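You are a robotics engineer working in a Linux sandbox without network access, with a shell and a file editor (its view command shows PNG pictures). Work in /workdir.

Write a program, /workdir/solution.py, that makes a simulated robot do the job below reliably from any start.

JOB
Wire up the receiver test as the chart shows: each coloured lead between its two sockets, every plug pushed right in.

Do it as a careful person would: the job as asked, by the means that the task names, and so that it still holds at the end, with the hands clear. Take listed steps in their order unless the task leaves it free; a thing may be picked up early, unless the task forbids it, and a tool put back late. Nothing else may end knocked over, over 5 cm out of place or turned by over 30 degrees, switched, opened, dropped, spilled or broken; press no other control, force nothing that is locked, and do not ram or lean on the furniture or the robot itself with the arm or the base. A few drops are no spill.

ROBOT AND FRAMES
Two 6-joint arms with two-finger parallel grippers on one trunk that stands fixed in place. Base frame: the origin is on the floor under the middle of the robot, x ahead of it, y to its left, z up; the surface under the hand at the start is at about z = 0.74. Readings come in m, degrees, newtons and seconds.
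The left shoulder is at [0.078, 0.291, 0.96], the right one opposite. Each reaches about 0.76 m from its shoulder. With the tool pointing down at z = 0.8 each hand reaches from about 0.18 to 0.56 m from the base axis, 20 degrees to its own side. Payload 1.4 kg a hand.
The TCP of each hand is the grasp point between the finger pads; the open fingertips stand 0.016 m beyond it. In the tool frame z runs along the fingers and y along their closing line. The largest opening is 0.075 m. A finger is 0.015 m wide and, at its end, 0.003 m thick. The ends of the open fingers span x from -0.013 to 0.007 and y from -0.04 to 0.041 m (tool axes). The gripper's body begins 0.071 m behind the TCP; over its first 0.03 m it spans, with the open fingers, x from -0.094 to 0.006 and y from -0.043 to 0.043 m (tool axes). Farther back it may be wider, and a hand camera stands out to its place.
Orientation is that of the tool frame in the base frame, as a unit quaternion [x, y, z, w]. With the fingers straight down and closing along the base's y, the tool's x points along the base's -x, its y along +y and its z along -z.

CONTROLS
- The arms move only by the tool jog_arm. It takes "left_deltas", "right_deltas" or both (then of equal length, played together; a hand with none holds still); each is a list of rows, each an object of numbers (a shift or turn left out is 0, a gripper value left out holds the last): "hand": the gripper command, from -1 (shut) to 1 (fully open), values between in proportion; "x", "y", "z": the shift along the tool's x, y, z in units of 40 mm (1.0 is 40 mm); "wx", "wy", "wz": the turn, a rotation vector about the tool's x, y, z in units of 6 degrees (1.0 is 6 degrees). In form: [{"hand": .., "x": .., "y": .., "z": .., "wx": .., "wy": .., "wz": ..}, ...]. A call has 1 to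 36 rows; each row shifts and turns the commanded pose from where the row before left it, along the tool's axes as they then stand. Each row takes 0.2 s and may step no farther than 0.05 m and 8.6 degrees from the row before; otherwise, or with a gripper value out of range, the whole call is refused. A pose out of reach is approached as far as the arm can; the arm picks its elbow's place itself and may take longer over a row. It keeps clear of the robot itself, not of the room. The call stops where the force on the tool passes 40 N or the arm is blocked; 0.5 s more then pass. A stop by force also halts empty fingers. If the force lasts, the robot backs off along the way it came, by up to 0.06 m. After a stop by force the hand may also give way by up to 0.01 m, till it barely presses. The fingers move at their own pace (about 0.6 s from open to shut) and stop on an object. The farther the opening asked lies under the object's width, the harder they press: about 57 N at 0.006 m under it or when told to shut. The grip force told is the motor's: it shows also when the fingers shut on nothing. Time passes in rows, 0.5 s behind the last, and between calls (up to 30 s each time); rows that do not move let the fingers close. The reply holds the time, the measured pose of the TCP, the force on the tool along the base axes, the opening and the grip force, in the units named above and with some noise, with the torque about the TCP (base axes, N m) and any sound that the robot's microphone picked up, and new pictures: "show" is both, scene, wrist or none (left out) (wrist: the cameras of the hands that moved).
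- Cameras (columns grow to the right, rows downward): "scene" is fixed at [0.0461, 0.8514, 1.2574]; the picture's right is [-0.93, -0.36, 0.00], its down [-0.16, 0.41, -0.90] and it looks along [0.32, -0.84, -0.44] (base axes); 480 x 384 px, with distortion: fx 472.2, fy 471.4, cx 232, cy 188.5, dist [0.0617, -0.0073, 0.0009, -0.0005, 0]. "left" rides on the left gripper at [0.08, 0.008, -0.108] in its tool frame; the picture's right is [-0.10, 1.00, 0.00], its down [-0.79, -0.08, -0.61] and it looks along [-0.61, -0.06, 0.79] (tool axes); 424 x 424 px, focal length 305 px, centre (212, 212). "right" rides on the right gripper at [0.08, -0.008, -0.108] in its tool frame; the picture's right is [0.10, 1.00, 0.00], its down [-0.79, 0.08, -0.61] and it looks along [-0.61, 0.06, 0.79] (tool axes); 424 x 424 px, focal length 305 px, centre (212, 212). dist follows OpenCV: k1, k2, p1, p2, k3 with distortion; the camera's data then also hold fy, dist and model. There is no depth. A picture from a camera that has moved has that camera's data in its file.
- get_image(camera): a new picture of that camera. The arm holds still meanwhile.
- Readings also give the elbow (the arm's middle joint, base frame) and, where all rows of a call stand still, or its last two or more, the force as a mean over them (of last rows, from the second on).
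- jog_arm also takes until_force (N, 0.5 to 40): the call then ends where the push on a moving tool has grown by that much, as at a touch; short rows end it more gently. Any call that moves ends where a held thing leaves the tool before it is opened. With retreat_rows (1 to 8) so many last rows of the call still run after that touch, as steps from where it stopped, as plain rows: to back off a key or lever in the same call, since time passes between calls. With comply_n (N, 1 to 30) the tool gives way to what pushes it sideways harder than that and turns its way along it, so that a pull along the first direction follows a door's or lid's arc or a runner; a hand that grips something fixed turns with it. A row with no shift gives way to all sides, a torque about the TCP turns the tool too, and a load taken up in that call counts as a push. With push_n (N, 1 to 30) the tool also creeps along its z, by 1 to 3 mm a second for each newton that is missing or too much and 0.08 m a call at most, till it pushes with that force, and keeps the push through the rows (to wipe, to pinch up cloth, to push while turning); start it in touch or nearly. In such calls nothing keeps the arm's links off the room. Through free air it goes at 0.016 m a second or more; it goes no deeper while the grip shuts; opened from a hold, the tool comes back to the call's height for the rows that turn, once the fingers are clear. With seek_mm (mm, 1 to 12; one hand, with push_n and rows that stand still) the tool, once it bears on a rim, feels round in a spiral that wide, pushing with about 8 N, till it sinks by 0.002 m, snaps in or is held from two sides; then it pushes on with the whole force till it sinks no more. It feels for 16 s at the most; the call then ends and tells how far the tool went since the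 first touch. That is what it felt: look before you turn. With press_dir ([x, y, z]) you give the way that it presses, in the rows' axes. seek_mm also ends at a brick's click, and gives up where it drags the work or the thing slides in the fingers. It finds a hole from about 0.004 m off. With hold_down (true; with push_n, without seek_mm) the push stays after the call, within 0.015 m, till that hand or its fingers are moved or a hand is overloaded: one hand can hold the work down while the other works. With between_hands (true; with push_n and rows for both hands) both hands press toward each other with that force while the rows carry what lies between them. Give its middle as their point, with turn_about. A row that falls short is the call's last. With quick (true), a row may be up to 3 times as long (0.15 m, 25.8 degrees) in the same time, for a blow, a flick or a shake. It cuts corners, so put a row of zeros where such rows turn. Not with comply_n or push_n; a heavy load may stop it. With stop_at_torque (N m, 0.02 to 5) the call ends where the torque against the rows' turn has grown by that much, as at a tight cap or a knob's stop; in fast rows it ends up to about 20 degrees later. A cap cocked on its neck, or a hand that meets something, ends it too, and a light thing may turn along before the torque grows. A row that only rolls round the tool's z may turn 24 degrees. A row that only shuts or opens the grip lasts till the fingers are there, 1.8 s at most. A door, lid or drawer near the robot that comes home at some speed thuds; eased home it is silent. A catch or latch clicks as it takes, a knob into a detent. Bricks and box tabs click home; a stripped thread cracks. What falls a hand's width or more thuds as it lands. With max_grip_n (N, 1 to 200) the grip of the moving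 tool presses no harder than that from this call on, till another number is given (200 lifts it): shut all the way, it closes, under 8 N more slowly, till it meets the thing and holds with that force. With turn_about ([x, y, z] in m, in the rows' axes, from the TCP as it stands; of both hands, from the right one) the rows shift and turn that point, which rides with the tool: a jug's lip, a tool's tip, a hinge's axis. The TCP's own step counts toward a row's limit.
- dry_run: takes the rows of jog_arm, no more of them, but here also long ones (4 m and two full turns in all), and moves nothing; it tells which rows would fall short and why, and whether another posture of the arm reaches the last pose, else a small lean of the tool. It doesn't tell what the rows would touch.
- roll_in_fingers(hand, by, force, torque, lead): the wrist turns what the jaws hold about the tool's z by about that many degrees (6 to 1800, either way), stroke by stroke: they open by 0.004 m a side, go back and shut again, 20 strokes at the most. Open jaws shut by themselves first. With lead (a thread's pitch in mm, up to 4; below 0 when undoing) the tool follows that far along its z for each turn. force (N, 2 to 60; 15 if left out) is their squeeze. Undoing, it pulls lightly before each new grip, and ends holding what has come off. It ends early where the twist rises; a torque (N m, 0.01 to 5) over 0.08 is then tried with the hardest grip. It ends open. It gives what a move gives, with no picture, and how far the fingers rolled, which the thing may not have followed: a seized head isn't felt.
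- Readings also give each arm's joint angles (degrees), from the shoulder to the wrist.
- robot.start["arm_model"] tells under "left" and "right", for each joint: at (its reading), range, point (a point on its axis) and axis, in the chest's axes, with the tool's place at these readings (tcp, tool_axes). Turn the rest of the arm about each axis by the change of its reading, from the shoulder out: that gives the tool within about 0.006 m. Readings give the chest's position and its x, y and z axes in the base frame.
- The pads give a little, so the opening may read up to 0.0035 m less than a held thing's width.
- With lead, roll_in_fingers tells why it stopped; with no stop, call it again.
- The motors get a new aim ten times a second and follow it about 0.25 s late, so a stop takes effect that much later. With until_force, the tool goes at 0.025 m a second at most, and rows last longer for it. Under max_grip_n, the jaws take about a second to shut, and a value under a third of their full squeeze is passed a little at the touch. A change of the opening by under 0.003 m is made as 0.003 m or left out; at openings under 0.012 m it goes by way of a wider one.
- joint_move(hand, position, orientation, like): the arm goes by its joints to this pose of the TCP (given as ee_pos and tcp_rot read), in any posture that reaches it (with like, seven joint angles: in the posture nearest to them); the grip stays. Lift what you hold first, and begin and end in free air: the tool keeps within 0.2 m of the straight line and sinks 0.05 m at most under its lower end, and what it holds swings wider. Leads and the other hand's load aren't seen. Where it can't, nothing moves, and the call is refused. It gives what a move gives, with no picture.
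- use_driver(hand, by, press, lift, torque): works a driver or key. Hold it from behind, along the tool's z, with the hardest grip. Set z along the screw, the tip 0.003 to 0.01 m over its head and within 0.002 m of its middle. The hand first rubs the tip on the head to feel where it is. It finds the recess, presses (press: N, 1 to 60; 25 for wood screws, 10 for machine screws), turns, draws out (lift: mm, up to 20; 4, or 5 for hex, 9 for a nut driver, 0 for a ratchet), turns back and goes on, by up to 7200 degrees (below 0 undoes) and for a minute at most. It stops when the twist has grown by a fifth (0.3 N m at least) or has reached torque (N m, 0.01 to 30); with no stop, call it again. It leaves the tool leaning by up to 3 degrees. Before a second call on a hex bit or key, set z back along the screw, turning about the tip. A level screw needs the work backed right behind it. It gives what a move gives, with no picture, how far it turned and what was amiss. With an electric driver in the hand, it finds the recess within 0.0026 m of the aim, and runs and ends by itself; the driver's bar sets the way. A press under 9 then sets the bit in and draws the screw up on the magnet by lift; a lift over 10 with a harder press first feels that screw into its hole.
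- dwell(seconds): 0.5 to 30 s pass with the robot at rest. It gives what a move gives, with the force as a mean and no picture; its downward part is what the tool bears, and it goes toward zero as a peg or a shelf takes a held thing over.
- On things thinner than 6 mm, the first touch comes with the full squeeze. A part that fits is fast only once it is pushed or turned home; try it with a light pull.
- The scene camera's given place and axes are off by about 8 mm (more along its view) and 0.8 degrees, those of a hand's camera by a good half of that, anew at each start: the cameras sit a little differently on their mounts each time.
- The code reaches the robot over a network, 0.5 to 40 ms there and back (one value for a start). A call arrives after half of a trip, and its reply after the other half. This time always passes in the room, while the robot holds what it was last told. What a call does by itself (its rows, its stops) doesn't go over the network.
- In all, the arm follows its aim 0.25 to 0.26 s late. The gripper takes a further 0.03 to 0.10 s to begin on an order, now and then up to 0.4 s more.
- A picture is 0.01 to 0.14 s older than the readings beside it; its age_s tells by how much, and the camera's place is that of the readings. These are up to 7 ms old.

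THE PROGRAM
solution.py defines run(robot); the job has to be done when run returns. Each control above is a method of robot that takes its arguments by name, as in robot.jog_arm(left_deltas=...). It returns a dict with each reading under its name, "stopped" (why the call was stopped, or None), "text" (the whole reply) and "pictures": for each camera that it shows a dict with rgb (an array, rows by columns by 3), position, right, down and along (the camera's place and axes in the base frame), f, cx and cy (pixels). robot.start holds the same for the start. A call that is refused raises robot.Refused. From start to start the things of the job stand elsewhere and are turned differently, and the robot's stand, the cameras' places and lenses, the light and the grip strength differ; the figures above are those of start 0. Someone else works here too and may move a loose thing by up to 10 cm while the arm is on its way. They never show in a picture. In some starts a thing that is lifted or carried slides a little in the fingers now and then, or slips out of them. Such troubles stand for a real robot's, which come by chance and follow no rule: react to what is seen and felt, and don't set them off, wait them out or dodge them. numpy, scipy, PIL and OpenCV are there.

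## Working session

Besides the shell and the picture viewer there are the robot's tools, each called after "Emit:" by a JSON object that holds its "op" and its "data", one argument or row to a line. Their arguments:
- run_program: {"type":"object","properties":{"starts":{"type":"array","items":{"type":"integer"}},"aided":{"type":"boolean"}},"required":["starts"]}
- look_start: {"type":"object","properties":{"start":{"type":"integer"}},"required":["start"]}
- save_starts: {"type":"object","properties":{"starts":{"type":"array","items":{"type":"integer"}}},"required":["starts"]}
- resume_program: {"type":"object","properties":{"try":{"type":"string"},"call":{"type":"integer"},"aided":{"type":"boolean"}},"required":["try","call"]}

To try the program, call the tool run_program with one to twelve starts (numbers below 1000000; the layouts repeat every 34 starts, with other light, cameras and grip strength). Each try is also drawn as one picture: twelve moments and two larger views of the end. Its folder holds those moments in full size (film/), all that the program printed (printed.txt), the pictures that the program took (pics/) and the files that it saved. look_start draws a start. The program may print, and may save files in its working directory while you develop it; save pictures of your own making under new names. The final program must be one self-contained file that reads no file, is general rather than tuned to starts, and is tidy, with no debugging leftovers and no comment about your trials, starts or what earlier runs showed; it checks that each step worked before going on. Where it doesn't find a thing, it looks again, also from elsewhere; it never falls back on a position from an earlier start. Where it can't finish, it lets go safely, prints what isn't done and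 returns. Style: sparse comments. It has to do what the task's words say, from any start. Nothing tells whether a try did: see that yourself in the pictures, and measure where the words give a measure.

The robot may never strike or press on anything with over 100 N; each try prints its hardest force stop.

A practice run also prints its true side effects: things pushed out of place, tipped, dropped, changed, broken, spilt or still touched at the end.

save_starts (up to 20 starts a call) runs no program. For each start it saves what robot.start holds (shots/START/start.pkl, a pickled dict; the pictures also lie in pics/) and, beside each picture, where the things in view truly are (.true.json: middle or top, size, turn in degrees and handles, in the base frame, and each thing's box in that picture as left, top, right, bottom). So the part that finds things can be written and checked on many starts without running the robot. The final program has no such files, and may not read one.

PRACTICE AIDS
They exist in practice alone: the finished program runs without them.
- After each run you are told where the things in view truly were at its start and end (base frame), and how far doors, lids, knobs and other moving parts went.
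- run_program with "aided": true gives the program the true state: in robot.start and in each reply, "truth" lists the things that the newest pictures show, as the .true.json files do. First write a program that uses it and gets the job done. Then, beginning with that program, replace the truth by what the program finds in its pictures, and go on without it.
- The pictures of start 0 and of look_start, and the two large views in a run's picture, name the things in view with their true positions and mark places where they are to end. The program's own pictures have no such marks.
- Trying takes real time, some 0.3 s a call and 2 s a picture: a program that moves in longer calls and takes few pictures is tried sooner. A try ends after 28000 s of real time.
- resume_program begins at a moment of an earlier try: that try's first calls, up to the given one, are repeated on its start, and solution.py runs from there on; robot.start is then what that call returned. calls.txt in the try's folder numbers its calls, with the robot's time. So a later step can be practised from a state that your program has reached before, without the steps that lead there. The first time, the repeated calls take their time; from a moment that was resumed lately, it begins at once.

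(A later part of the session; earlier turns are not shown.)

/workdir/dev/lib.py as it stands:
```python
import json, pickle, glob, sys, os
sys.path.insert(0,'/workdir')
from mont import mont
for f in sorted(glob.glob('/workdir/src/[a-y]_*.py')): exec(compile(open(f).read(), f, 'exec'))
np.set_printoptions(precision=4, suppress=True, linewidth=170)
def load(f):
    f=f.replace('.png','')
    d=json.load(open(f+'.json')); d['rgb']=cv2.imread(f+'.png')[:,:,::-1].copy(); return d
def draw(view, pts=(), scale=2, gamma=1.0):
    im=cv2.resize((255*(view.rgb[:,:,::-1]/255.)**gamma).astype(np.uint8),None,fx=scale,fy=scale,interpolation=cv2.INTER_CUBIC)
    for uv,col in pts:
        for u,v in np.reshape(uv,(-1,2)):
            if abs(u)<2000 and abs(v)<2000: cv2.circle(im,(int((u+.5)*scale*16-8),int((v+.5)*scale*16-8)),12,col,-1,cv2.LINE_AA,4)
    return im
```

```bash
cd /workdir && cat src/d_plug.py src/e_chart.py src/f_kin.py dev/trace.py; cat dev/sm.sh dev/st.sh dev/ed.py
```

```text
def plug_outline(view, T):
    """The silhouette of a plug's body, a box with rounded edges."""
    rounding, E = 0.0012, np.eye(3)
    half = np.array([(PLUG_FRONT - PLUG_REAR) / 2, PLUG_HALF, PLUG_HALF]) - rounding
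    middle = E[0] * (PLUG_FRONT + PLUG_REAR) / 2
    eye = place(inv(T), view.T[:3, 3])
    X, outward = [], []
    for axis, sa, sb in itertools.product(range(3), (-1, 1), (-1, 1)):
        a, b = sa * E[axis - 1], sb * E[axis - 2]
        corner = middle + half * (a + b)
        ray = eye - corner
        if (ray @ a > 0) != (ray @ b > 0):
            n = unit(np.cross(E[axis], ray))
            n *= np.sign(n @ (a + b))
            ts = np.linspace(-0.9, 0.9, 8 if axis else 14) * half[axis]
            X += [corner + t * E[axis] + rounding * n for t in ts]
            outward += [[E[axis], n]] * len(ts)
    return place(T, X), np.array(outward) @ T[:3, :3].T


def tint(log):
    return log[..., [0, 2]] - log[..., [1]]


def on_mat(view):
    u, v = np.meshgrid(*map(np.arange, view.size))
    x, y, _ = np.moveaxis(view.on_plane(np.stack([u, v], -1), 2, 0), -1, 0)
    return (x < -0.008) & (x > -0.225) & (np.abs(y) < 0.335) & (view.hidden == 0)


def colour_shares(view):
    """How much each pixel looks like each lead's colour, from 0 to 1, judged against the grey mat."""
    mat = on_mat(view)
    grey = np.median(view.log[mat] if mat.sum() > 2000 else view.log.reshape(-1, 3), 0)
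    hue = tint(view.log - grey)
    plain = np.clip(2 - np.linalg.norm(hue, axis=-1) / 0.15, 0, 1)
    light = (view.log - grey).mean(-1)
    ground = cv2.medianBlur(np.clip(128 + 100 * light * mat * plain, 0, 255).astype(np.uint8), 91)
    light = light - (ground - 128.0) / 100
    shares = {'black': plain * np.clip((-light - 0.22) / 0.28, 0, 1), 'white': plain * np.clip(light / 0.45, 0, 1)}
    for colour, full in LEAD_TINTS.items():
        share = hue @ full / (np.array(full) @ full)
        astray = np.linalg.norm(hue - share[..., None] * full, axis=-1)
        shares[colour] = np.clip(share / 0.8, 0, 1) * np.clip(2 - astray / 0.2, 0, 1)
    return shares


def plug_contrast(view, colour):
    """An image in which a plug of this colour is darker than what is around it."""
    if colour in LEAD_TINTS:
        return np.exp(-tint(view.log) @ unit(np.array(LEAD_TINTS[colour])) * 0.5)
    return view.smooth.max(-1) if colour == 'black' else 400 - view.smooth.min(-1)


class Fit(namedtuple('Fit', 'T edges inside around')):
    """A plug's pose, the share of its outline that lies on edges, and the share of its colour in and around it."""

    @property
    def sure(self):
        return self.edges + self.inside - 0.7 * self.around


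def fit_plug(view, colour, T, sigma, reaches, starts=((0, 0, 0),), wariness=20):
    """Refines a plug's pose from several starts; sigma says how far it may shift and turn, in its own axes."""
    fits, contrast, share = [], plug_contrast(view, colour), view.shares[colour]
    for start in starts:
        guess = T @ pose(start)
        change, found, seen = align([(view.seen_from(guess), contrast)], plug_outline, np.eye(4), np.zeros(3),
                                    sigma, reaches, floor=0.015)
        body = draw_plug(np.zeros_like(view.hidden), view, guess @ change)
        ring = cv2.dilate(body, np.ones((11, 11))) - cv2.dilate(body, np.ones((3, 3)))
        fits.append(Fit(guess @ change, len(found) / max(seen, 12), cv2.mean(share, body)[0], cv2.mean(share, ring)[0]))
    return max(fits, key=lambda fit: fit.sure - wariness * np.linalg.norm((fit.T - T)[:3, 3]))


def along(axis, *millimetres):
    return np.outer(millimetres, np.eye(3)['xyz'.index(axis)]) / 1000


def draw_plug(image, view, T, origin=0, grown=0.0):
    sides = (-0.0055 - grown, 0.0055 + grown)
    corners = list(itertools.product((PLUG_REAR - 4 * grown, PLUG_FRONT + grown), sides, sides))
    uv = np.clip(view.project(place(T, corners)) - origin, -2000, 2000)
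    return cv2.fillConvexPoly(image, cv2.convexHull(np.round(uv * 16).astype(np.int32)), 1, shift=4)


def tail_share(view, share, T):
    uv = view.project(place(T, [[[x, y, 0] for y in np.linspace(-0.004, 0.004, 9)] for x in np.arange(-0.044, -0.023, 0.004)]))
    return (view.lookup(share, uv) * view.sees(uv)).max(1).mean()


def pin_share(view, T):
    """How clearly a bright pin stands out in front of the plug."""
    uv = view.project(place(T, [[[x, y, 0] for x in np.linspace(0.018, 0.026, 5)] for y in (-0.004, -0.001, 0, 0.001, 0.004)]))
    across = view.lookup(view.log, uv).mean((1, 2))
    return np.clip((across[1:4].max() - max(across[0], across[4])) / 0.15, 0, 1) if view.sees(uv).all() else 0.5


def match_plug(view, own, filled, middle):
    """The lying plug near a spot whose silhouette is best filled and has least of its own colour around it."""
    scale = view.f / ((middle - view.T[:3, 3]) @ view.T[:3, 2])
    half, reach, rim = int(0.028 * scale), int(0.011 * scale), int(0.003 * scale)
    at = np.round(view.project(middle))
    inner, outer = (cv2.getRectSubPix(np.pad(image, 1), (2 * (half + reach) + 1,) * 2, at + 1) for image in (filled, own))
    tries = []
    for yaw in range(-90, 90, 10):
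        mask = draw_plug(np.zeros((2 * half + 1,) * 2, np.float32), view, pose(middle, turn('z', yaw)), at - half)
        ring = cv2.dilate(mask, np.ones((2 * rim + 1,) * 2)) - mask
        match = (cv2.matchTemplate(inner, mask / mask.sum(), cv2.TM_CCORR)
                 - cv2.matchTemplate(outer, ring / ring.sum(), cv2.TM_CCORR))
        _, score, _, shift = cv2.minMaxLoc(match)
        tries.append((score, pose(view.on_plane(view.project(middle) + shift - reach, 2, REST_Z), turn('z', yaw))))
    score, T = max(tries, key=lambda t: t[0])
    ways = T, T @ pose([PLUG_REAR + PLUG_FRONT, 0, 0], turn('z', 180))
    return score, max(ways, key=lambda T: tail_share(view, own, T) + pin_share(view, T))


def lying_plugs(view, colour):
    """The plugs of a colour that lie on the mat, each with a measure of how sure it is."""
    own = (view.shares[colour] * (view.hidden == 0)).astype(np.float32)
    other = 0.6 * np.max([share for name, share in view.shares.items() if name != colour], 0).astype(np.float32)
    spots = np.stack(np.meshgrid(np.arange(-0.3, -0.008, 0.002), np.arange(-0.42, 0.42, 0.002), REST_Z), -1)[:, :, 0]
    uv = view.project(spots)
    cover = cv2.blur(view.lookup(own, uv) * view.sees(uv), (5, 5))
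    cover[cv2.blur(cover, (19, 19)) > 0.7] = 0
    plugs = []
    for _ in range(24):
        _, most, _, at = cv2.minMaxLoc(cover)
        if most < 0.6:
            break
        cv2.circle(cover, at, 7, 0, -1)
        score, T = match_plug(view, own, np.maximum(own, other), spots[at[::-1]])
        if score > 0.3:
            T, edges, inside, _ = fit_plug(view, colour, T, LYING, (4, 3, 2, 1.5), along('x', 0, 9, -9), 10)
            whole = view.sees(view.project(place(T, [[x, 0, 0] for x in (-0.034, -0.015, 0, 0.018)]))).all()
            if whole and T[0, 3] < -0.006:
                plugs.append((score + inside + edges + tail_share(view, own, T) + pin_share(view, T), T))
    return plugs


def apart(a, b):
    """The least distance between the axes of two plugs."""
    axis = along('x', *range(-30, 31, 5))
    return np.linalg.norm(place(a, axis)[:, None] - place(b, axis), axis=-1).min()


def same_plug(a, b):
    return (np.abs(place(inv(b), a[:3, 3])[:2]) < [0.03, 0.009]).all()


def chart_dots(ink):
    """The chart's row of twelve dots, spaced like the sockets and seen in perspective; or None."""
    ink = cv2.GaussianBlur(ink, (0, 0), 2.2)
    (yy, yx), (_, xx) = (np.gradient(g) for g in np.gradient(ink))
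    dot = np.sqrt(np.maximum(xx * yy - yx ** 2, 0)) * (xx < 0)
    spots = np.argwhere((dot == cv2.dilate(dot, np.ones((7, 7)))) & (dot > 0.013))[:, ::-1]
    ends = np.array([(a, b) for a, b in itertools.permutations(spots, 2) if a[0] - b[0] > max(90, 2.5 * abs(a[1] - b[1]))])
    if not len(ends):
        return None
    t, lean = (SOCKET_Y[0] - SOCKET_Y) / np.ptp(SOCKET_Y), np.exp(np.linspace(-0.5, 0.5, 41))[:, None]
    t = (lean * t / (1 - t + lean * t))[..., None]
    rows = np.round(ends[:, 0, None, None] * (1 - t) + ends[:, 1, None, None] * t).astype(int).reshape(-1, 12, 2)
    gaps = (rows[:, 1:] + rows[:, :-1]) // 2
    found = np.minimum(cv2.dilate(dot, np.ones((3, 3))), 0.035)[rows[..., 1], rows[..., 0]]
    score = found.mean(1) + found.min(1) - 0.05 * ink[gaps[..., 1], gaps[..., 0]].mean(1)
    return rows[score.argmax()] if score.max() > 0.02 else None


def chart_wiring(view):
    """The two sockets of each lead, from the colours of the lines that leave the chart's dots; or None."""
    paper = cv2.morphologyEx(view.smooth, cv2.MORPH_CLOSE, np.ones((21, 21)))
    shade, light = view.smooth / paper, paper.mean(-1)
    dots = chart_dots((1 - shade.mean(-1)) * (light > 0.7 * np.percentile(light, 97)))
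    if dots is None:
        return None
    u, v = (dots[0] - dots[-1]) / 11
    slants = np.array([[[v + slant * u, slant * v - u]] for slant in np.linspace(-0.6, 0.6, 13)])
    rays = np.median(view.lookup(shade, dots[:, None, None] + slants * np.linspace(0.4, 1.2, 9)[:, None]), 2)
    miss = rays[np.arange(12), rays.min(-1).argmin(1), None] - list(INKS.values())
    inks = np.linalg.norm(miss - 0.5 * miss.mean(-1, keepdims=True), axis=-1).argmin(1)
    wiring = {colour: tuple(np.flatnonzero(inks == k).tolist()) for k, colour in enumerate(INKS)}
    return wiring if all(len(sockets) == 2 for sockets in wiring.values()) else None


class Chain:
    """One arm's kinematics."""
    JOINTS = [0, 1, 3, 4, 5, 6]

    def __init__(self, model, chest):
        self.zero = np.radians(model['at'])[self.JOINTS]
        self.points = place(chest, np.array(model['point'])[self.JOINTS])
        self.axes = unit(np.array(model['axis'])[self.JOINTS]) @ chest[:3, :3].T
        self.tool = chest @ pose(model['tcp'], upright(np.array(model['tool_axes']).T))

    def forward(self, q):
        T, axes, points = np.eye(4), [], []
        for axis, point, angle in zip(self.axes, self.points, q - self.zero):
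            axes.append(T[:3, :3] @ axis)
            points.append(place(T, point))
            T = T @ about(point, np.r_[0, 0, 0, axis * angle])
        T = T @ self.tool
        return T, np.c_[np.cross(axes, T[:3, 3] - points), axes].T

    def solve(self, goal, q):
        for _ in range(20):
            T, J = self.forward(q)
            miss = np.r_[goal[:3, 3] - T[:3, 3], rotvec(goal[:3, :3] @ T[:3, :3].T)]
            if np.abs(miss).max() < 1e-6:
                break
            step = np.linalg.solve(J.T @ J + 1e-7 * np.eye(6), J.T @ miss)
            q = q + step * min(1, 0.4 / np.abs(step).max())
        return q


import os, pickle, time, traceback
np.set_printoptions(precision=4, suppress=True, linewidth=200)
_T = dict(f=open('log.txt', 'w'), n=0, robot=None, t=0, calls=0, truth=[], t0=time.time(), steps=0)
def trace(*a, view=None, truth=None, draw=None, bench=None, edge=None):
    a = list(a)
    if edge is not None and _T.get('B') is not None: a += ['true x', round(place(_T['B'], edge)[0] * 1000, 1)]
    if view is not None:
        _T['n'] += 1; view.n = _T['n']; os.makedirs('views', exist_ok=True); a.append('#%d' % view.n)
        pickle.dump(dict(f=view.f, rgb=cv2.imencode('.png', view.rgb)[1], T=view.T, tool=getattr(view, 'tool', None), gap=view.gap, truth=_T['truth']), open('views/%03d.pkl' % view.n, 'wb'))
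    if draw is not None:
        pickle.dump(draw[1], open('views/%03d.T' % draw[0].n, 'wb'))
    if truth is not None and _T['truth'] and _T.get('B') is not None:
        arm, colour, T = truth
        c = [(place(inv(_T['B']), t['centre']), t) for t in _T['truth'] if t['name'].startswith(colour + ' banana')]
        if c:
            p, t = min(c, key=lambda c: np.linalg.norm(c[0] - T[:3, 3])); a += ['| true-est', np.round((p - T[:3, 3]) * 1000, 1), t.get('tilt')]
    if bench is not None:
        _T['steps'] += 1
        pickle.dump(dict(seated=bench.seated, home=bench.home, wiring=bench.wiring, arms=[{k: getattr(m, k) for k in ('board', 'offsets', 'error', 'mount', 'spread', 'sag', 'drift', 'aim', 'base_edge')} for m in bench.arms], start=_T['start'], B=_T.get('B')), open('state%02d.pkl' % _T['steps'], 'wb'))
        a.append(_T['steps'])
        if _T['steps'] > MAX_STEPS: raise KeyboardInterrupt
    print('%4d %6.1f' % (_T['calls'], _T['t']), *a, file=_T['f'], flush=True)
class _Robot:
    def __init__(s, r): s.r = r; s.start = dict(r.start); s.Refused = r.Refused
    def __getattr__(s, k):
        def f(**kw):
            r = getattr(s.r, k)(**kw); _T['calls'] += 1; _T['t'] = r.get('time', _T['t'])
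            if r.get('truth'): _T['truth'] = r['truth']
            if r.get('stopped'): trace('STOPPED', r['stopped'])
            for l in r['text'].split('\n'):
                if l.startswith('heard') or (k != 'dry_run' and 'reach' in l): trace('TEXT', l)
            return r
        return f
def _board(T):
    V0 = dict(red=(.304, .246), yellow=(.194, .136), black=(.084, .026), blue=(-.026, -.084), green=(-.136, -.194), white=(-.246, -.304)); P, V = [], []
    for c, v in V0.items():
        t = sorted({tuple(t['centre']) for t in T if t['name'] == c + ' banana plug'}, key=lambda t: -t[1])
        if len(t) == 2: P += t; V += v
    if len(P) < 4: return None
    a = np.polyfit(V, np.array(P)[:, :2], 1); u = a[0] / np.linalg.norm(a[0]); n = np.array([u[1], -u[0]])
    return pose(np.r_[a[1] + 0.063 * n, 0.749], turn('z', np.degrees(np.arctan2(n[1], n[0]))))
_rng = np.random.default_rng()
def _troubles():
    global carry, push
    _carry, _push = carry, push
    def carry(arm, colour, goal):
        if _rng.random() < DROPS:
            t = _rng.random(); a = raised(arm.tool(), CARRY_Z); b = raised(goal, CARRY_Z)
            arm.move(a, shifted(a, t * (b - a)[:3, 3]), step=0.025); trace('DROP', round(t, 2))
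            arm.drive([], opening=0.03, still=2); arm.drive([], opening=0, still=1)
        return _carry(arm, colour, goal)
    def push(arm, hole, tip, most, rock):
        global PUSH_FORCE
        if rock < 1.2: _T['weak'] = _rng.random() < WEAK
        if _T['weak']:
            trace('WEAK'); return press(arm, [arm.command(arm.q, f) for f in (4, 8, 11, 11, 8, 2)])
        return _push(arm, hole, tip, most, rock)
_run = run
def run(robot):
    r = _Robot(robot); _troubles()
    if RESUME:
        S = pickle.loads(RESUME); r.start.update(S['start']); _T['B'] = S['B']
        def restore(b):
            b.seated, b.wiring, b.home = S['seated'], S['wiring'], S['home']
            for m, d in zip(b.arms, S['arms']): m.__dict__.update(d)
        Bench.find_board = restore; Bench.read_chart = lambda b: None
    else:
        _T['B'] = _board(r.start.get('truth') or [])
    _T['start'] = {k: r.start[k] for k in ('arm_model', 'chest position', 'chest axes')}
    try: _run(r)
    except KeyboardInterrupt: print('step limit')
    except Exception: trace(traceback.format_exc()); print(traceback.format_exc()[-500:])
    if _T['truth'] and _T.get('B') is not None: trace('FINAL', *['%s%s' % (t['name'][:3], np.round(place(inv(_T['B']), t['centre']) * 1000).astype(int).tolist()) for t in _T['truth'] if 'banana' in t['name']])
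    trace('END real %.0f s' % (time.time() - _T['t0']))
#!/bin/bash
# one line per step: dev/sm.sh '021_*'
for d in /workdir/runs/$1; do echo "== $(basename $d)"; python3 - $d/log.txt "${2:-0}" <<'P'
import sys,re
out=[]; cur=''; n=0
for l in open(sys.argv[1]):
    w=l.split()
    if len(w)<3: continue
    k=w[2]; r=' '.join(w[3:])
    if k=='STEP': out.append(cur); cur='%s@%s'%(w[3],w[0])
    elif k in('SHIFT','SEAT','AGAIN'): cur+=' '+k+' '+re.sub(r'[\[\].]','',r).replace('left','L').replace('right','R').replace('  ',' ')
    elif k=='gripped': cur+=" g(%s)"%",".join(str(round(float(x))) for x in re.search(r'\[(.*?)\]',r)[1].split()[::2])
    elif k=='held':
        m=[float(x) for x in re.search(r'\[(.*?)\]',r)[1].split()]; t=re.search(r'true-est \[(.*?)\] (\S+)',r)
        if max(map(abs,m))>2 or (t and max(abs(float(x)) for x in t[1].split())>4): cur+=' HELD%s%s'%(m[::2],t and t[1]+'/'+t[2])
    elif k=='tip': cur+=' t%d'%round(float(re.search(r'\[(.*?)\]',r)[1].split()[0]))
    elif k=='push': cur+=' P'
    elif k in('DROP','WEAK'): cur+=' '+k
    elif k=='base': cur+=' base'+w[-1]
    elif k=='inspect': cur+=' i%s'%re.search(r'\[(.*?)\]',r)[1].split()[0]
    elif k=='chart': cur+=' c'+('-' if 'None' in r else '+')
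    elif k=='TEXT': cur+=' snap' if 'snap' in r else ' <'+r[:28]+'>'
    elif k in('SETBACK','STOPPED','BLOCKED'): cur+=' '+k+' '+r[:75]
    elif k=='look' and w[4]=='False': cur+=' nofix'+w[-1]
    elif k=='survey': cur+=' s'+(str(len(w[4:])//2) if w[3]=='False' else '?')
    elif k=='END' or k=='Traceback': cur+='\n'+' '.join(w)
out.append(cur)
if sys.argv[2]=='1': out=[o for o in out if re.search(r'base|DROP|WEAK|SETBACK|STOPPED|BLOCKED|AGAIN|HELD|<|END|Trace|(t-?\d+ .*){4}| P .* P ',o)]
print('\n'.join(out))
P
done
st () 
{ 
    sed -n "/ STEP $2\$/,/ STEP $(($2+1))\$/p" runs/$1/log.txt | grep -v -e ' dry ' -e ' lag ' -e both -e sockets -e survey | cut -c1-170 | tr -s ' ' | head -${3:-16}
}
def sub(f,*pairs):
    f='/workdir/'+f; s=open(f).read()
    for a,b in zip(pairs[::2],pairs[1::2]):
        assert a in s,(f,a); s=s.replace(a,b)
    open(f,'w').write(s)
def between(f,a,b,new):
    f='/workdir/'+f; s=open(f).read(); i=s.index(a); j=s.index(b,i+1) if b else len(s); open(f,'w').write(s[:i]+new+s[j:])
```

```bash
cd /workdir && dev/sm.sh '029_start147'; dev/sm.sh '029_start140'; . dev/st.sh; st 029_start140 1 30
```

```text
== 029_start147
 baseTrue baseTrue c- c+ c- c+ s12
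1@7 SHIFT black -63 84 0 -40 112 0 L p30 g(0,0) s11 s12
2@23 SHIFT black -61 30 -19 -39 88 0 L p38 g(2,0) STOPPED stopped in row 5 (left hand): the held thing left the tool; the commanded p SETBACK stopped in row 5 (left hand): the held thing left the tool; the commanded p s11 s12
3@38 SHIFT black -55 30 -17 -39 88 0 L p38 g(0,-2) s12
4@55 SHIFT blue -63 -84 1 -40 -112 0 R p30 g(-1,-1) s11 s12
5@72 SHIFT blue -60 -30 21 -39 -88 0 R p38 g(0,0) s12
6@88 SHIFT yellow -62 136 2 -40 136 0 L p30 g(-1,0) s11 s12
7@106 SEAT yellow -41 135 8 4 L p38 g(0,0) t5 P snap s11
8@120 SEAT yellow -56 187 41 6 L p38 g(0,0) t5 P snap s10
9@134 SHIFT green -64 -137 0 -40 -137 0 R p30 g(-1,1) s10
10@151 SEAT green -39 -137 -5 7 R p38 g(-1,-1) t-2 t6 P snap s9
11@166 SEAT green -57 -187 -41 5 R p38 g(-2,-1) t4 P snap s7 s8
12@182 SEAT black -44 115 -3 1 L p34 g(0,0) t-2 t4 P snap s7
13@197 SEAT black -39 98 -21 2 L p38 g(0,-1) t8 P snap s6
14@211 SHIFT white -63 -246 0 -50 -244 0 R p38 g(0,-1) s6
15@228 SEAT white -52 -245 -5 9 R p34 g(0,-1) t4 P snap s5
16@242 SEAT white -58 -296 -49 10 R p38 nofix#120 nofix#121 g(1,-1) t3 P snap s4
17@257 SHIFT red -64 246 0 -39 246 0 L p30 g(-1,-2) s4
18@273 SEAT red -38 244 9 0 L p38 g(0,0) t-2 t5 P snap s3
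19@288 SEAT red -61 303 23 3 L p30 nofix#141 nofix#142 g(0,-1) t-2 t0 t1 t5 P snap s2
20@305 SEAT blue -41 -114 5 11 R p38 g(-1,-1) t-1 t4 P snap s1
21@320 SETBACK no arm reaches the blue plug s1
22@334 SETBACK no arm reaches the blue plug s1
23@348 SEAT blue -38 -100 36 8 R p38 g(0,-1) t-1 t6 P snap s0 s0 s0
24@367
368 495.3 END real 891 s
== 029_start140
 baseTrue baseTrue c+ c+ s12
1@6 SHIFT black -63 84 0 -40 112 0 L p30 STOPPED stopped in row 1 (left hand): the force on the tool passed its limit at 40  g(-1,-1) SETBACK the black plug slipped out s12
2@20 SHIFT black -60 31 -21 -39 88 0 L p38 g(0,-1) s12
3@36 SHIFT blue -63 -84 0 -40 -112 0 L p38 g(0,1) s12
4@52 SHIFT blue -60 -31 23 -50 -88 0 L p38 g(0,1) s11 s12
5@68 SHIFT yellow -62 135 1 -40 135 0 L p30 g(0,0) s12
6@83 SEAT yellow -41 134 8 4 L p38 g(-1,1) t9 P snap s11
7@97 SEAT yellow -56 187 42 6 L p38 g(-1,0) t9 P snap s10
8@111 SHIFT green -63 -137 0 -40 -137 0 L p38 g(0,1) s10
9@127 SEAT green -41 -135 -3 7 L p38 g(0,1) t-2 t5 P snap s9
10@142 SEAT green -57 -188 -41 5 R p38 g(0,-1) t8 P snap s8
11@156 SEAT black -40 110 -7 1 L p38 g(-1,0) t4 P snap s7
12@170 SEAT black -37 95 -23 2 L p38 g(0,0) t3 P snap s6
13@184 SHIFT white -63 -246 -1 -50 -244 0 L p38 g(-1,-2) s6
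14@204 SEAT white -49 -239 -3 9 R p34 g(-1,0) t-2 t5 P snap s5
15@219 SEAT white -58 -295 -48 10 R p38 nofix#104 nofix#105 g(0,0) t3 P snap s4
16@233 SHIFT red -64 246 0 -39 246 0 L p30 g(-2,0) s4
17@250 SEAT red -37 246 7 0 L p38 g(1,2) HELD[0.0, 2.1]None t8 P snap s3
18@265 SEAT red -60 303 22 3 L p30 nofix#124 nofix#125 g(-2,-1) t8 P snap s2
19@279 SEAT blue -42 -111 8 11 R p38 g(0,1) t-1 t2 P snap s1
20@294 SHIFT blue -47 -95 40 -50 -95 0 R p38 g(1,1) s1
21@310 SETBACK no arm reaches the blue plug s1
22@332 SEAT blue -43 -111 35 8 L p38 g(0,-1) t6 P snap s0 s0 s0
23@350
351 472.7 END real 831 s
 6 14.2 STEP 1
 10 14.2 SHIFT black [-63. 84.] 0 [-40. 112.] 0 left p30
 11 16.0 move left [-67. 84. 71.] off [-2.4 -0.8 -2.1] None
 11 16.0 look left True [-4. 3.5 1. ] [ 0.1 0.6 -0. ] #9
 11 16.0 recheck [-0.8 -0.3 -0. ]
 11 16.0 plug [-63.2 84. 6.5] [-0. 0. -0.4] [0.73 0.93 0.2 ] [ 0. -0.3 -0.7]
 12 17.0 move left [-67. 84. 37.] off [-0.1 0.4 -1. ] None
 12 17.0 look left True [ 0.6 -0.9 1.3] [-0.2 -0. -0.1] #10
 12 17.0 plug [-63.2 84. 6.5] [-0. -0. -1.1] [0.63 0.92 0.3 ] [ 0. -0.1 -0. ]
 13 18.0 move left [-67. 84. 20.] off [-1.2 0.5 -0.6] None
 14 19.1 STOPPED stopped in row 1 (left hand): the force on the tool passed its limit at 40 N (the readings are from after the stop); the commanded pose is now the mea
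 14 19.1 look left True [ 0.4 0.5 -0.2] [ 0.1 -0.3 0.2] #11
 14 19.1 gripped 0.011 14, 14 [-1.1 0. -0.7]
 15 21.3 move left [-44. 112. 41.] off [-0.7 0.5 -0.4] None
 15 21.3 RESYNC left [-0.1 0.1 -0.4 0.4 -0.2 0.1]
 15 21.3 SETBACK the black plug slipped out
 18 24.2 move left [-45. 112. 105.] off [1.2 0.5 0.6] None
 19 26.2 look left True [ 3. -2.4 -2. ] [ 0.1 -0.3 -0. ] #12
 19 26.2 look right True [ 2. -1.1 -0.3] [ 0.4 -0.2 -0.3] #13
 20 29.9 STEP 2
```

```bash
cd /workdir && sed -n 10,20p runs/029_start140/calls.txt | cut -c1-700; ls runs/029_start140 runs/029_start140/pics | head -60; python3 dev/show.py 029_start140 a.png 3 1.0 9 10 11 12
```

```text
10 14.2 s dry_run
11 16.0 s jog_arm
12 17.0 s jog_arm
13 18.0 s jog_arm
14 19.1 s jog_arm
15 21.3 s jog_arm
16 22.0 s jog_arm
17 22.9 s jog_arm
18 24.2 s jog_arm
19 26.2 s jog_arm
20 29.9 s jog_arm
runs/029_start140:
calls.txt
film
film.png
log.txt
pics
printed.txt
solution.py
state01.pkl
state02.pkl
state03.pkl
state04.pkl
state05.pkl
state06.pkl
state07.pkl
state08.pkl
state09.pkl
state10.pkl
state11.pkl
state12.pkl
state13.pkl
state14.pkl
state15.pkl
state16.pkl
state17.pkl
state18.pkl
state19.pkl
state20.pkl
state21.pkl
state22.pkl
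state23.pkl
views

runs/029_start140/pics:
000_left.json
000_left.png
000_right.json
000_right.png
000_scene.json
000_scene.png
002_left.json
002_left.png
002_right.json
002_right.png
003_left.json
003_left.png
003_right.json
003_right.png
005_left.json
005_left.png
005_right.json
005_right.png
006_left.json
006_left.png
006_right.json
006_right.png
013_left.json
013_left.png
015_left.json
015_left.png
```

View /workdir/v/a.png

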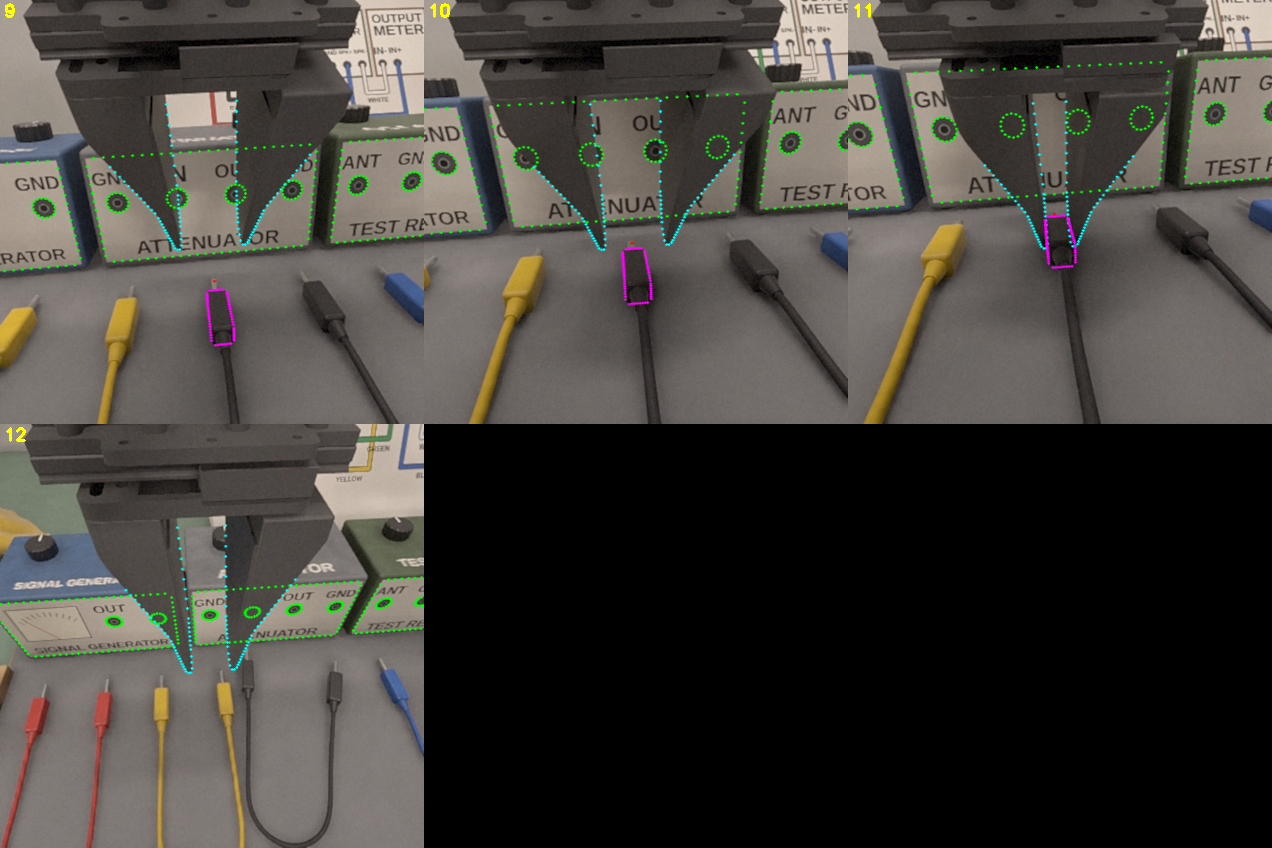

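```bash
cd /workdir && cat dev/t35.py; dev/sm.sh '029_*' | grep -E '==|blue.* 8 |no arm|SHIFT blue -4' 
```

```text
import sys,re; sys.path.insert(0,'dev')
from lib import *
def pts(T,cord):
    body=[[x,y,z] for x in np.linspace(PLUG_REAR,PLUG_FRONT,8) for y in(-PLUG_HALF,PLUG_HALF) for z in (-0.003,PLUG_HALF)]
    boot=[[x,y,0.002] for x in np.arange(cord,PLUG_REAR,0.004) for y in(-.003,.003)]
    return place(T,body+boot)
def room(T,hold,obs):
    x,y,z=place(inv(T@hold),obs).T
    front=np.interp(z,FINGER[:3,2],FINGER[:3,0]); 
    thick=0.0022+np.interp(z,FINGER[:3:-1,2],FINGER[:3:-1,1]-0.0022)*np.clip((x-front)/(0.0067-front),0,1)
    b=(z<0.018)&(z>-0.06)&(x>front-0.002)&(x<0.009)
    return [np.min((s*y-thick)[b&(s*y>0)],initial=0.0224) for s in(1,-1)]
rows=[]
for run in sorted(glob.glob('runs/02[268]_*')):
    if 'start38' in run: continue
    parts=open(run+'/log.txt').read().split(' STEP ')
    for k,(pre,st) in enumerate(zip(parts,parts[1:]),1):
        m=re.search(r' SEAT (\w+) \[\s*(\S+)\s+(\S+?)\s*\]',st)
        if not m or ' plug [' not in st: continue
        sv=re.findall(r' survey \w+(.*)',pre)[-1].split(); S=pickle.load(open(run+'/state%02d.pkl'%k,'rb'))
        L=[[float(x) for x in c.split(',')] for c in sv[1::2]]; L=[pose([x/1000,y/1000,REST_Z],turn('z',h)) for x,y,h in L]
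        me=min(L,key=lambda T:np.hypot(T[0,3]*1000-float(m[2]),T[1,3]*1000-float(m[3])))
        sl=[min(room(me,INSERTING[0],np.vstack([pts(T,c) for T in L+list(S['seated'].values()) if T is not me]+[np.ones(3)])))-PLUG_HALF for c in(-0.03,-0.06,-0.085)]
        rows.append((np.array(sl)*1000,st.count('BLOCKED'),run[5:],k,m[1],round(heading(me))))
rows.sort(key=lambda r:r[0][0])
for r in rows[:32]: print(np.round(r[0],1),*r[1:])
print('...'); 
for r in rows[32:]:
    if r[1]: print(np.round(r[0],1),*r[1:])
A=np.array([r[0] for r in rows]); print(len(rows),(A<2).sum(0),(A<4).sum(0))
== 029_start109
18@263 SHIFT blue -46 -100 38 -50 -100 0 R p38 g(1,0) s1
19@278 SETBACK no arm reaches the blue plug s1
20@302 SEAT blue -50 -109 40 8 R p38 g(1,0) t0 t2 t4 P snap s0 s0 s0
== 029_start112
17@252 SEAT blue -64 -106 41 8 R p38 nofix#129 g(2,0) t4 P snap s0 s0 s0
== 029_start117
17@254 SETBACK no arm reaches the blue plug s1
18@288 SEAT blue -54 -112 38 8 R p38 g(-2,-2) t1 t6 P snap s0 s0 s0
== 029_start124
19@293 SHIFT blue -47 -96 40 -50 -96 0 R p38 nofix#145 g(0,0) s1
21@325 SEAT blue -42 -113 36 8 R p38 g(4,1) SETBACK the fingers did not close well on the blue plug s1
22@339 SETBACK no arm reaches the blue plug s1
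23@361 SETBACK no arm reaches the blue plug s1
24@381 SETBACK no arm reaches the blue plug s1
25@401 SEAT blue -47 -109 37 8 R p38 g(-1,-1) t4 P snap s0 s0 s0
== 029_start129
17@254 SEAT blue -64 -106 40 8 R p38 nofix#127 g(0,-1) t4 P snap s0 s0 s0
== 029_start132
17@249 SETBACK no arm reaches the blue plug s1
18@281 SEAT blue -59 -110 42 8 R p38 g(0,-1) t4 P snap s0 s0 s0
== 029_start140
19@279 SEAT blue -42 -111 8 11 R p38 g(0,1) t-1 t2 P snap s1
20@294 SHIFT blue -47 -95 40 -50 -95 0 R p38 g(1,1) s1
21@310 SETBACK no arm reaches the blue plug s1
22@332 SEAT blue -43 -111 35 8 L p38 g(0,-1) t6 P snap s0 s0 s0
== 029_start147
21@320 SETBACK no arm reaches the blue plug s1
22@334 SETBACK no arm reaches the blue plug s1
23@348 SEAT blue -38 -100 36 8 R p38 g(0,-1) t-1 t6 P snap s0 s0 s0
```

```bash
cd /workdir && sed -i "s/runs\/02\[268\]_\*/runs\/02[2689]_*/" dev/t35.py && python3 dev/t35.py
```

```text
[-3.7 -3.7 -3.7] 3 028_start110 10 green 7
[-2.9 -2.9 -2.9] 3 028_start110 9 green 9
[-2.3 -2.3 -2.3] 0 028_start110 11 green 7
[-0.9 -1.6 -2. ] 0 028_start106 6 yellow 19
[-0.1 -0.1 -0.1] 0 029_start147 7 yellow 8
[0.6 0.6 0.6] 0 026_start72 7 yellow 4
[2.2 2.2 2.2] 0 026_start79 11 green -7
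[2.4 2.4 2.4] 0 026_start79 8 yellow 6
[2.5 2.5 2.5] 0 026_start86 8 green -7
[2.7 2.7 2.7] 0 029_start124 6 yellow 5
[2.9 2.9 2.9] 0 026_start68 6 yellow 8
[3.2 3.2 3.2] 0 029_start109 8 green -6
[3.3 3.3 3.3] 0 022_start64 9 black -6
[3.5 3.5 3.5] 0 022_start41 8 green -3
[3.6 3.6 3.6] 0 028_start113 6 yellow 6
[3.7 3.7 3.7] 0 022_start34 6 yellow 7
[3.7 3.7 3.7] 0 029_start147 10 green -5
[4.3 4.3 4.3] 0 029_start140 6 yellow 8
[4.5 4.5 2.9] 0 022_start56 20 blue 9
[4.6 4.6 4.6] 0 028_start113 10 green -4
[5.3 5.3 5.3] 0 022_start56 6 yellow 10
[5.3 5.3 5.3] 0 022_start52 10 black -6
[5.3 5.3 5.3] 0 026_start72 10 green -4
[ 5.4  4.8 -2.4] 0 029_start117 15 blue 7
[5.5 5.5 5.5] 0 029_start140 9 green -3
[5.6 5.6 5.6] 0 026_start68 9 green -7
[5.7 5.7 5.7] 0 029_start112 9 black -7
[5.7 5.7 5.7] 0 029_start132 9 black -7
[5.9 5.9 5.9] 0 028_start110 12 green 12
[5.9 5.9 5.9] 0 022_start52 8 green -6
[6. 6. 6.] 0 026_start72 14 black -22
[6.1 6.1 6.1] 0 022_start45 9 green -7
...
[  9.  -19.3 -23.6] 3 028_start106 34 blue 42
[  9.2 -18.9 -24.1] 2 028_start106 36 blue 41
[  9.6 -18.6 -24.3] 3 028_start106 35 blue 41
[10.   2.4 -6.6] 1 022_start59 17 blue 9
[ 11.  -17.4 -25.1] 3 028_start106 33 blue 42
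[ 11.5 -16.9 -24.7] 3 028_start106 32 blue 42
[ 12.4 -13.5 -14.1] 3 022_start45 25 blue 36
[ 13.  -12.7 -13.3] 3 026_start79 23 blue 37
[ 16.7  -1.5 -12.3] 1 022_start64 18 blue 44
387 [ 6 43 71] [17 59 84]
```

```bash
cd /workdir && . dev/st.sh; dev/sm.sh '028_start106' | tail -14 | cut -c1-260; st 028_start106 32 30; st 026_start79 23 26
```

```text
25@410 AGAIN 0 L g(-1,0) t14 P t19 P t19 P t19 i-0.3 s3
26@428 AGAIN 0 L nofix#199 g(1,1) t20 P t17 P t20 P t20 i-0.51 s3
27@447 SEAT red -60 307 28 3 L nofix#208 nofix#209 g(-1,0) DROP SETBACK the red plug slipped out s3
28@462 SEAT red -30 258 -15 3 L g(-4,-1) SETBACK the fingers did not close well on the red plug s3
29@473 SEAT red -30 259 -10 3 L g(-3,0) t0 t0 t3 P t13 P t14 P snap s2
30@491 SEAT blue -45 -105 9 11 R g(0,-1) t-1 t0 t0 t5 P snap s1
31@509 SEAT blue -50 -91 42 8 R nofix#240 g(1,2) DROP SETBACK the blue plug slipped out s1
32@528 SEAT blue -45 -106 42 8 R BLOCKED [ 5.6 7.3 11.7] BLOCKED [ 4.4 6.9 11.8] BLOCKED [ 4.6 6.9 10.5] SETBACK the fingers do not get down beside the blue plug s1
33@546 SEAT blue -45 -107 42 8 R BLOCKED [ 6.1 6.3 11.3] BLOCKED [ 4.6 6.8 12.8] BLOCKED [ 5.1 7.3 11.3] SETBACK the fingers do not get down beside the blue plug s1
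34@563 SEAT blue -44 -108 42 8 R BLOCKED [2.8 6.2 3.9] BLOCKED [0.4 4.6 4. ] BLOCKED [0.7 4.4 3.7] SETBACK the fingers do not get down beside the blue plug s1
35@583 SEAT blue -44 -108 41 8 R BLOCKED [3.8 6.8 4.8] BLOCKED [1.8 5. 4.1] BLOCKED [1. 4.4 3.6] SETBACK the fingers do not get down beside the blue plug s1
36@604 SEAT blue -44 -108 41 8 R BLOCKED [2.3 3.6 4.9] BLOCKED [0.6 2.5 3.1] g(3,0) HELD[0.0, 0.0]4.4 0.8 0.7/90 t9 P snap s0 s0 s0
37@631
632 873.3 END real 1604 s
 528 752.2 STEP 32
 530 752.2 SEAT blue [ -45. -106.] 42 8 right
 531 754.6 move right [ -58. -118. 71.] off [ 2.2 2.9 -1.3] None
 531 754.6 look right True [ 0.9 -3.7 -1.2] [-0.2 0.3 0.2] #243
 531 754.6 plug [ -45.4 -106. 6.7] [-0. 0. 44.8] [0.25 0.68 0.18] [ 0. 0.5 -0.5] | true-est [3.7 0.7 1.3] 90
 532 755.7 move right [ -58. -118. 37.] off [3. 3.5 4.5] None
 532 755.7 look right True [ 0.7 -0.3 0.3] [ 0. -0.1 0.2] #244
 532 755.7 plug [ -45.5 -105.9 6.5] [-0. -0. 46.5] [0.28 0.84 0.2 ] [-0. 0.1 -0.1] | true-est [3.8 0.6 1.5] 90
 533 756.6 settle [3. 1.8 3.2]
 534 757.3 settle [3.1 1.4 2.8]
 535 758.3 move right [ -57. -118. 20.] off [ 5.6 7.3 11.7] None
 535 758.3 BLOCKED [ 5.6 7.3 11.7]
 536 759.2 move right [ -57. -118. 37.] off [4.5 4.6 2.8] None
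 536 759.2 look right True [-1.8 1.9 -0.8] [-0.1 0.1 0.2] #245
 536 759.2 plug [ -45.6 -105.8 6.5] [-0. -0. 46.7] [0.3 0.91 0.21] [-0. 0.2 -0.1] | true-est [3.9 0.5 1.5] 90
 537 760.2 settle [2.3 4.9 3. ]
 538 761.3 move right [ -58. -118. 20.] off [ 4.4 6.9 11.8] None
 538 761.3 BLOCKED [ 4.4 6.9 11.8]
 539 762.3 move right [ -58. -118. 37.] off [2.1 5.3 3.5] None
 539 762.3 look right True [ 0.2 0. -0.2] [ 0.2 -0.1 0. ] #246
 539 762.3 plug [ -45.5 -105.9 6.6] [-0. 0. 46.6] [0.28 0.9 0.2 ] [ 0. -0.1 0.1] | true-est [3.8 0.6 1.4] 90
 540 763.3 settle [2.5 4.1 2.6]
 541 764.4 move right [ -57. -118. 20.] off [ 4.6 6.9 10.5] None
 541 764.4 BLOCKED [ 4.6 6.9 10.5]
 541 764.4 SETBACK the fingers do not get down beside the blue plug
 544 767.4 move right [ -53. -110. 105.] off [-6.8 -7.2 -6. ] None
 545 769.6 look left True [-0. 0. 0.1] [-0. 0. 0.2] #247
 545 769.6 look right True [0.1 2. 1.8] [ 0.2 -0.2 -0.3] #248
 546 772.5 STEP 33
 325 470.8 STEP 23
 327 470.8 SEAT blue [-39. -99.] 37 8 right
 328 472.8 move right [ -53. -110. 71.] off [ 0.3 -2.1 -0.4] None
 328 472.8 look right True [-2.3 -2. 0.6] [-0.3 0.5 -0. ] #171
 328 472.8 plug [-39.4 -99.3 6.2] [-0. 0. 36.3] 43 60 | true-est [2.1 0.8 0.8] 90
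 329 473.9 move right [ -53. -109. 37.] off [0.8 0.6 1.4] None
 329 473.9 look right True [ 1.2 0. -0.3] [-0. -0.3 0. ] #172
 329 473.9 plug [-39.4 -99.1 5.9] [ 0. 0. 37.2] 30 60 | true-est [2.2 0.7 1.1] 90
 330 475.0 move right [ -53. -110. 19.] off [5.4 3.1 5.4] None
 331 475.7 settle [4.6 3.4 3.7]
 331 475.7 BLOCKED [4.6 3.4 3.7]
 332 476.6 move right [ -53. -110. 36.] off [-0.9 -0.7 -2.4] None
 332 476.6 look right True [0.2 2.4 0.3] [ 0.3 -0.3 0.2] #173
 332 476.6 plug [-39.3 -99.4 6. ] [ 0. -0. 36.6] 37 60 | true-est [2. 0.9 1. ] 90
 333 477.4 settle [1.7 1.1 1.2]
 334 478.7 move right [ -53. -110. 19.] off [5.2 3.7 6.6] None
 335 479.4 settle [5. 3.4 3.2]
 335 479.4 BLOCKED [5. 3.4 3.2]
 336 480.3 move right [ -53. -110. 36.] off [-1.2 -0.2 -1.5] None
 336 480.3 look right True [-0.4 0.5 -0.4] [ 0.1 -0.1 0.1] #174
 336 480.3 plug [-39.4 -99.2 5.9] [ 0. -0. 36.9] 51 60 | true-est [2.1 1.7 1.1] 90
 337 481.6 move right [ -53. -110. 19.] off [6.1 3.5 7. ] None
 338 482.3 settle [5. 3.4 5.3]
 338 482.3 BLOCKED [5. 3.4 5.3]
 338 482.3 SETBACK the fingers do not get down beside the blue plug
 341 485.4 move right [ -47. -105. 105.] off [-0.4 -0.1 0.3] None
```

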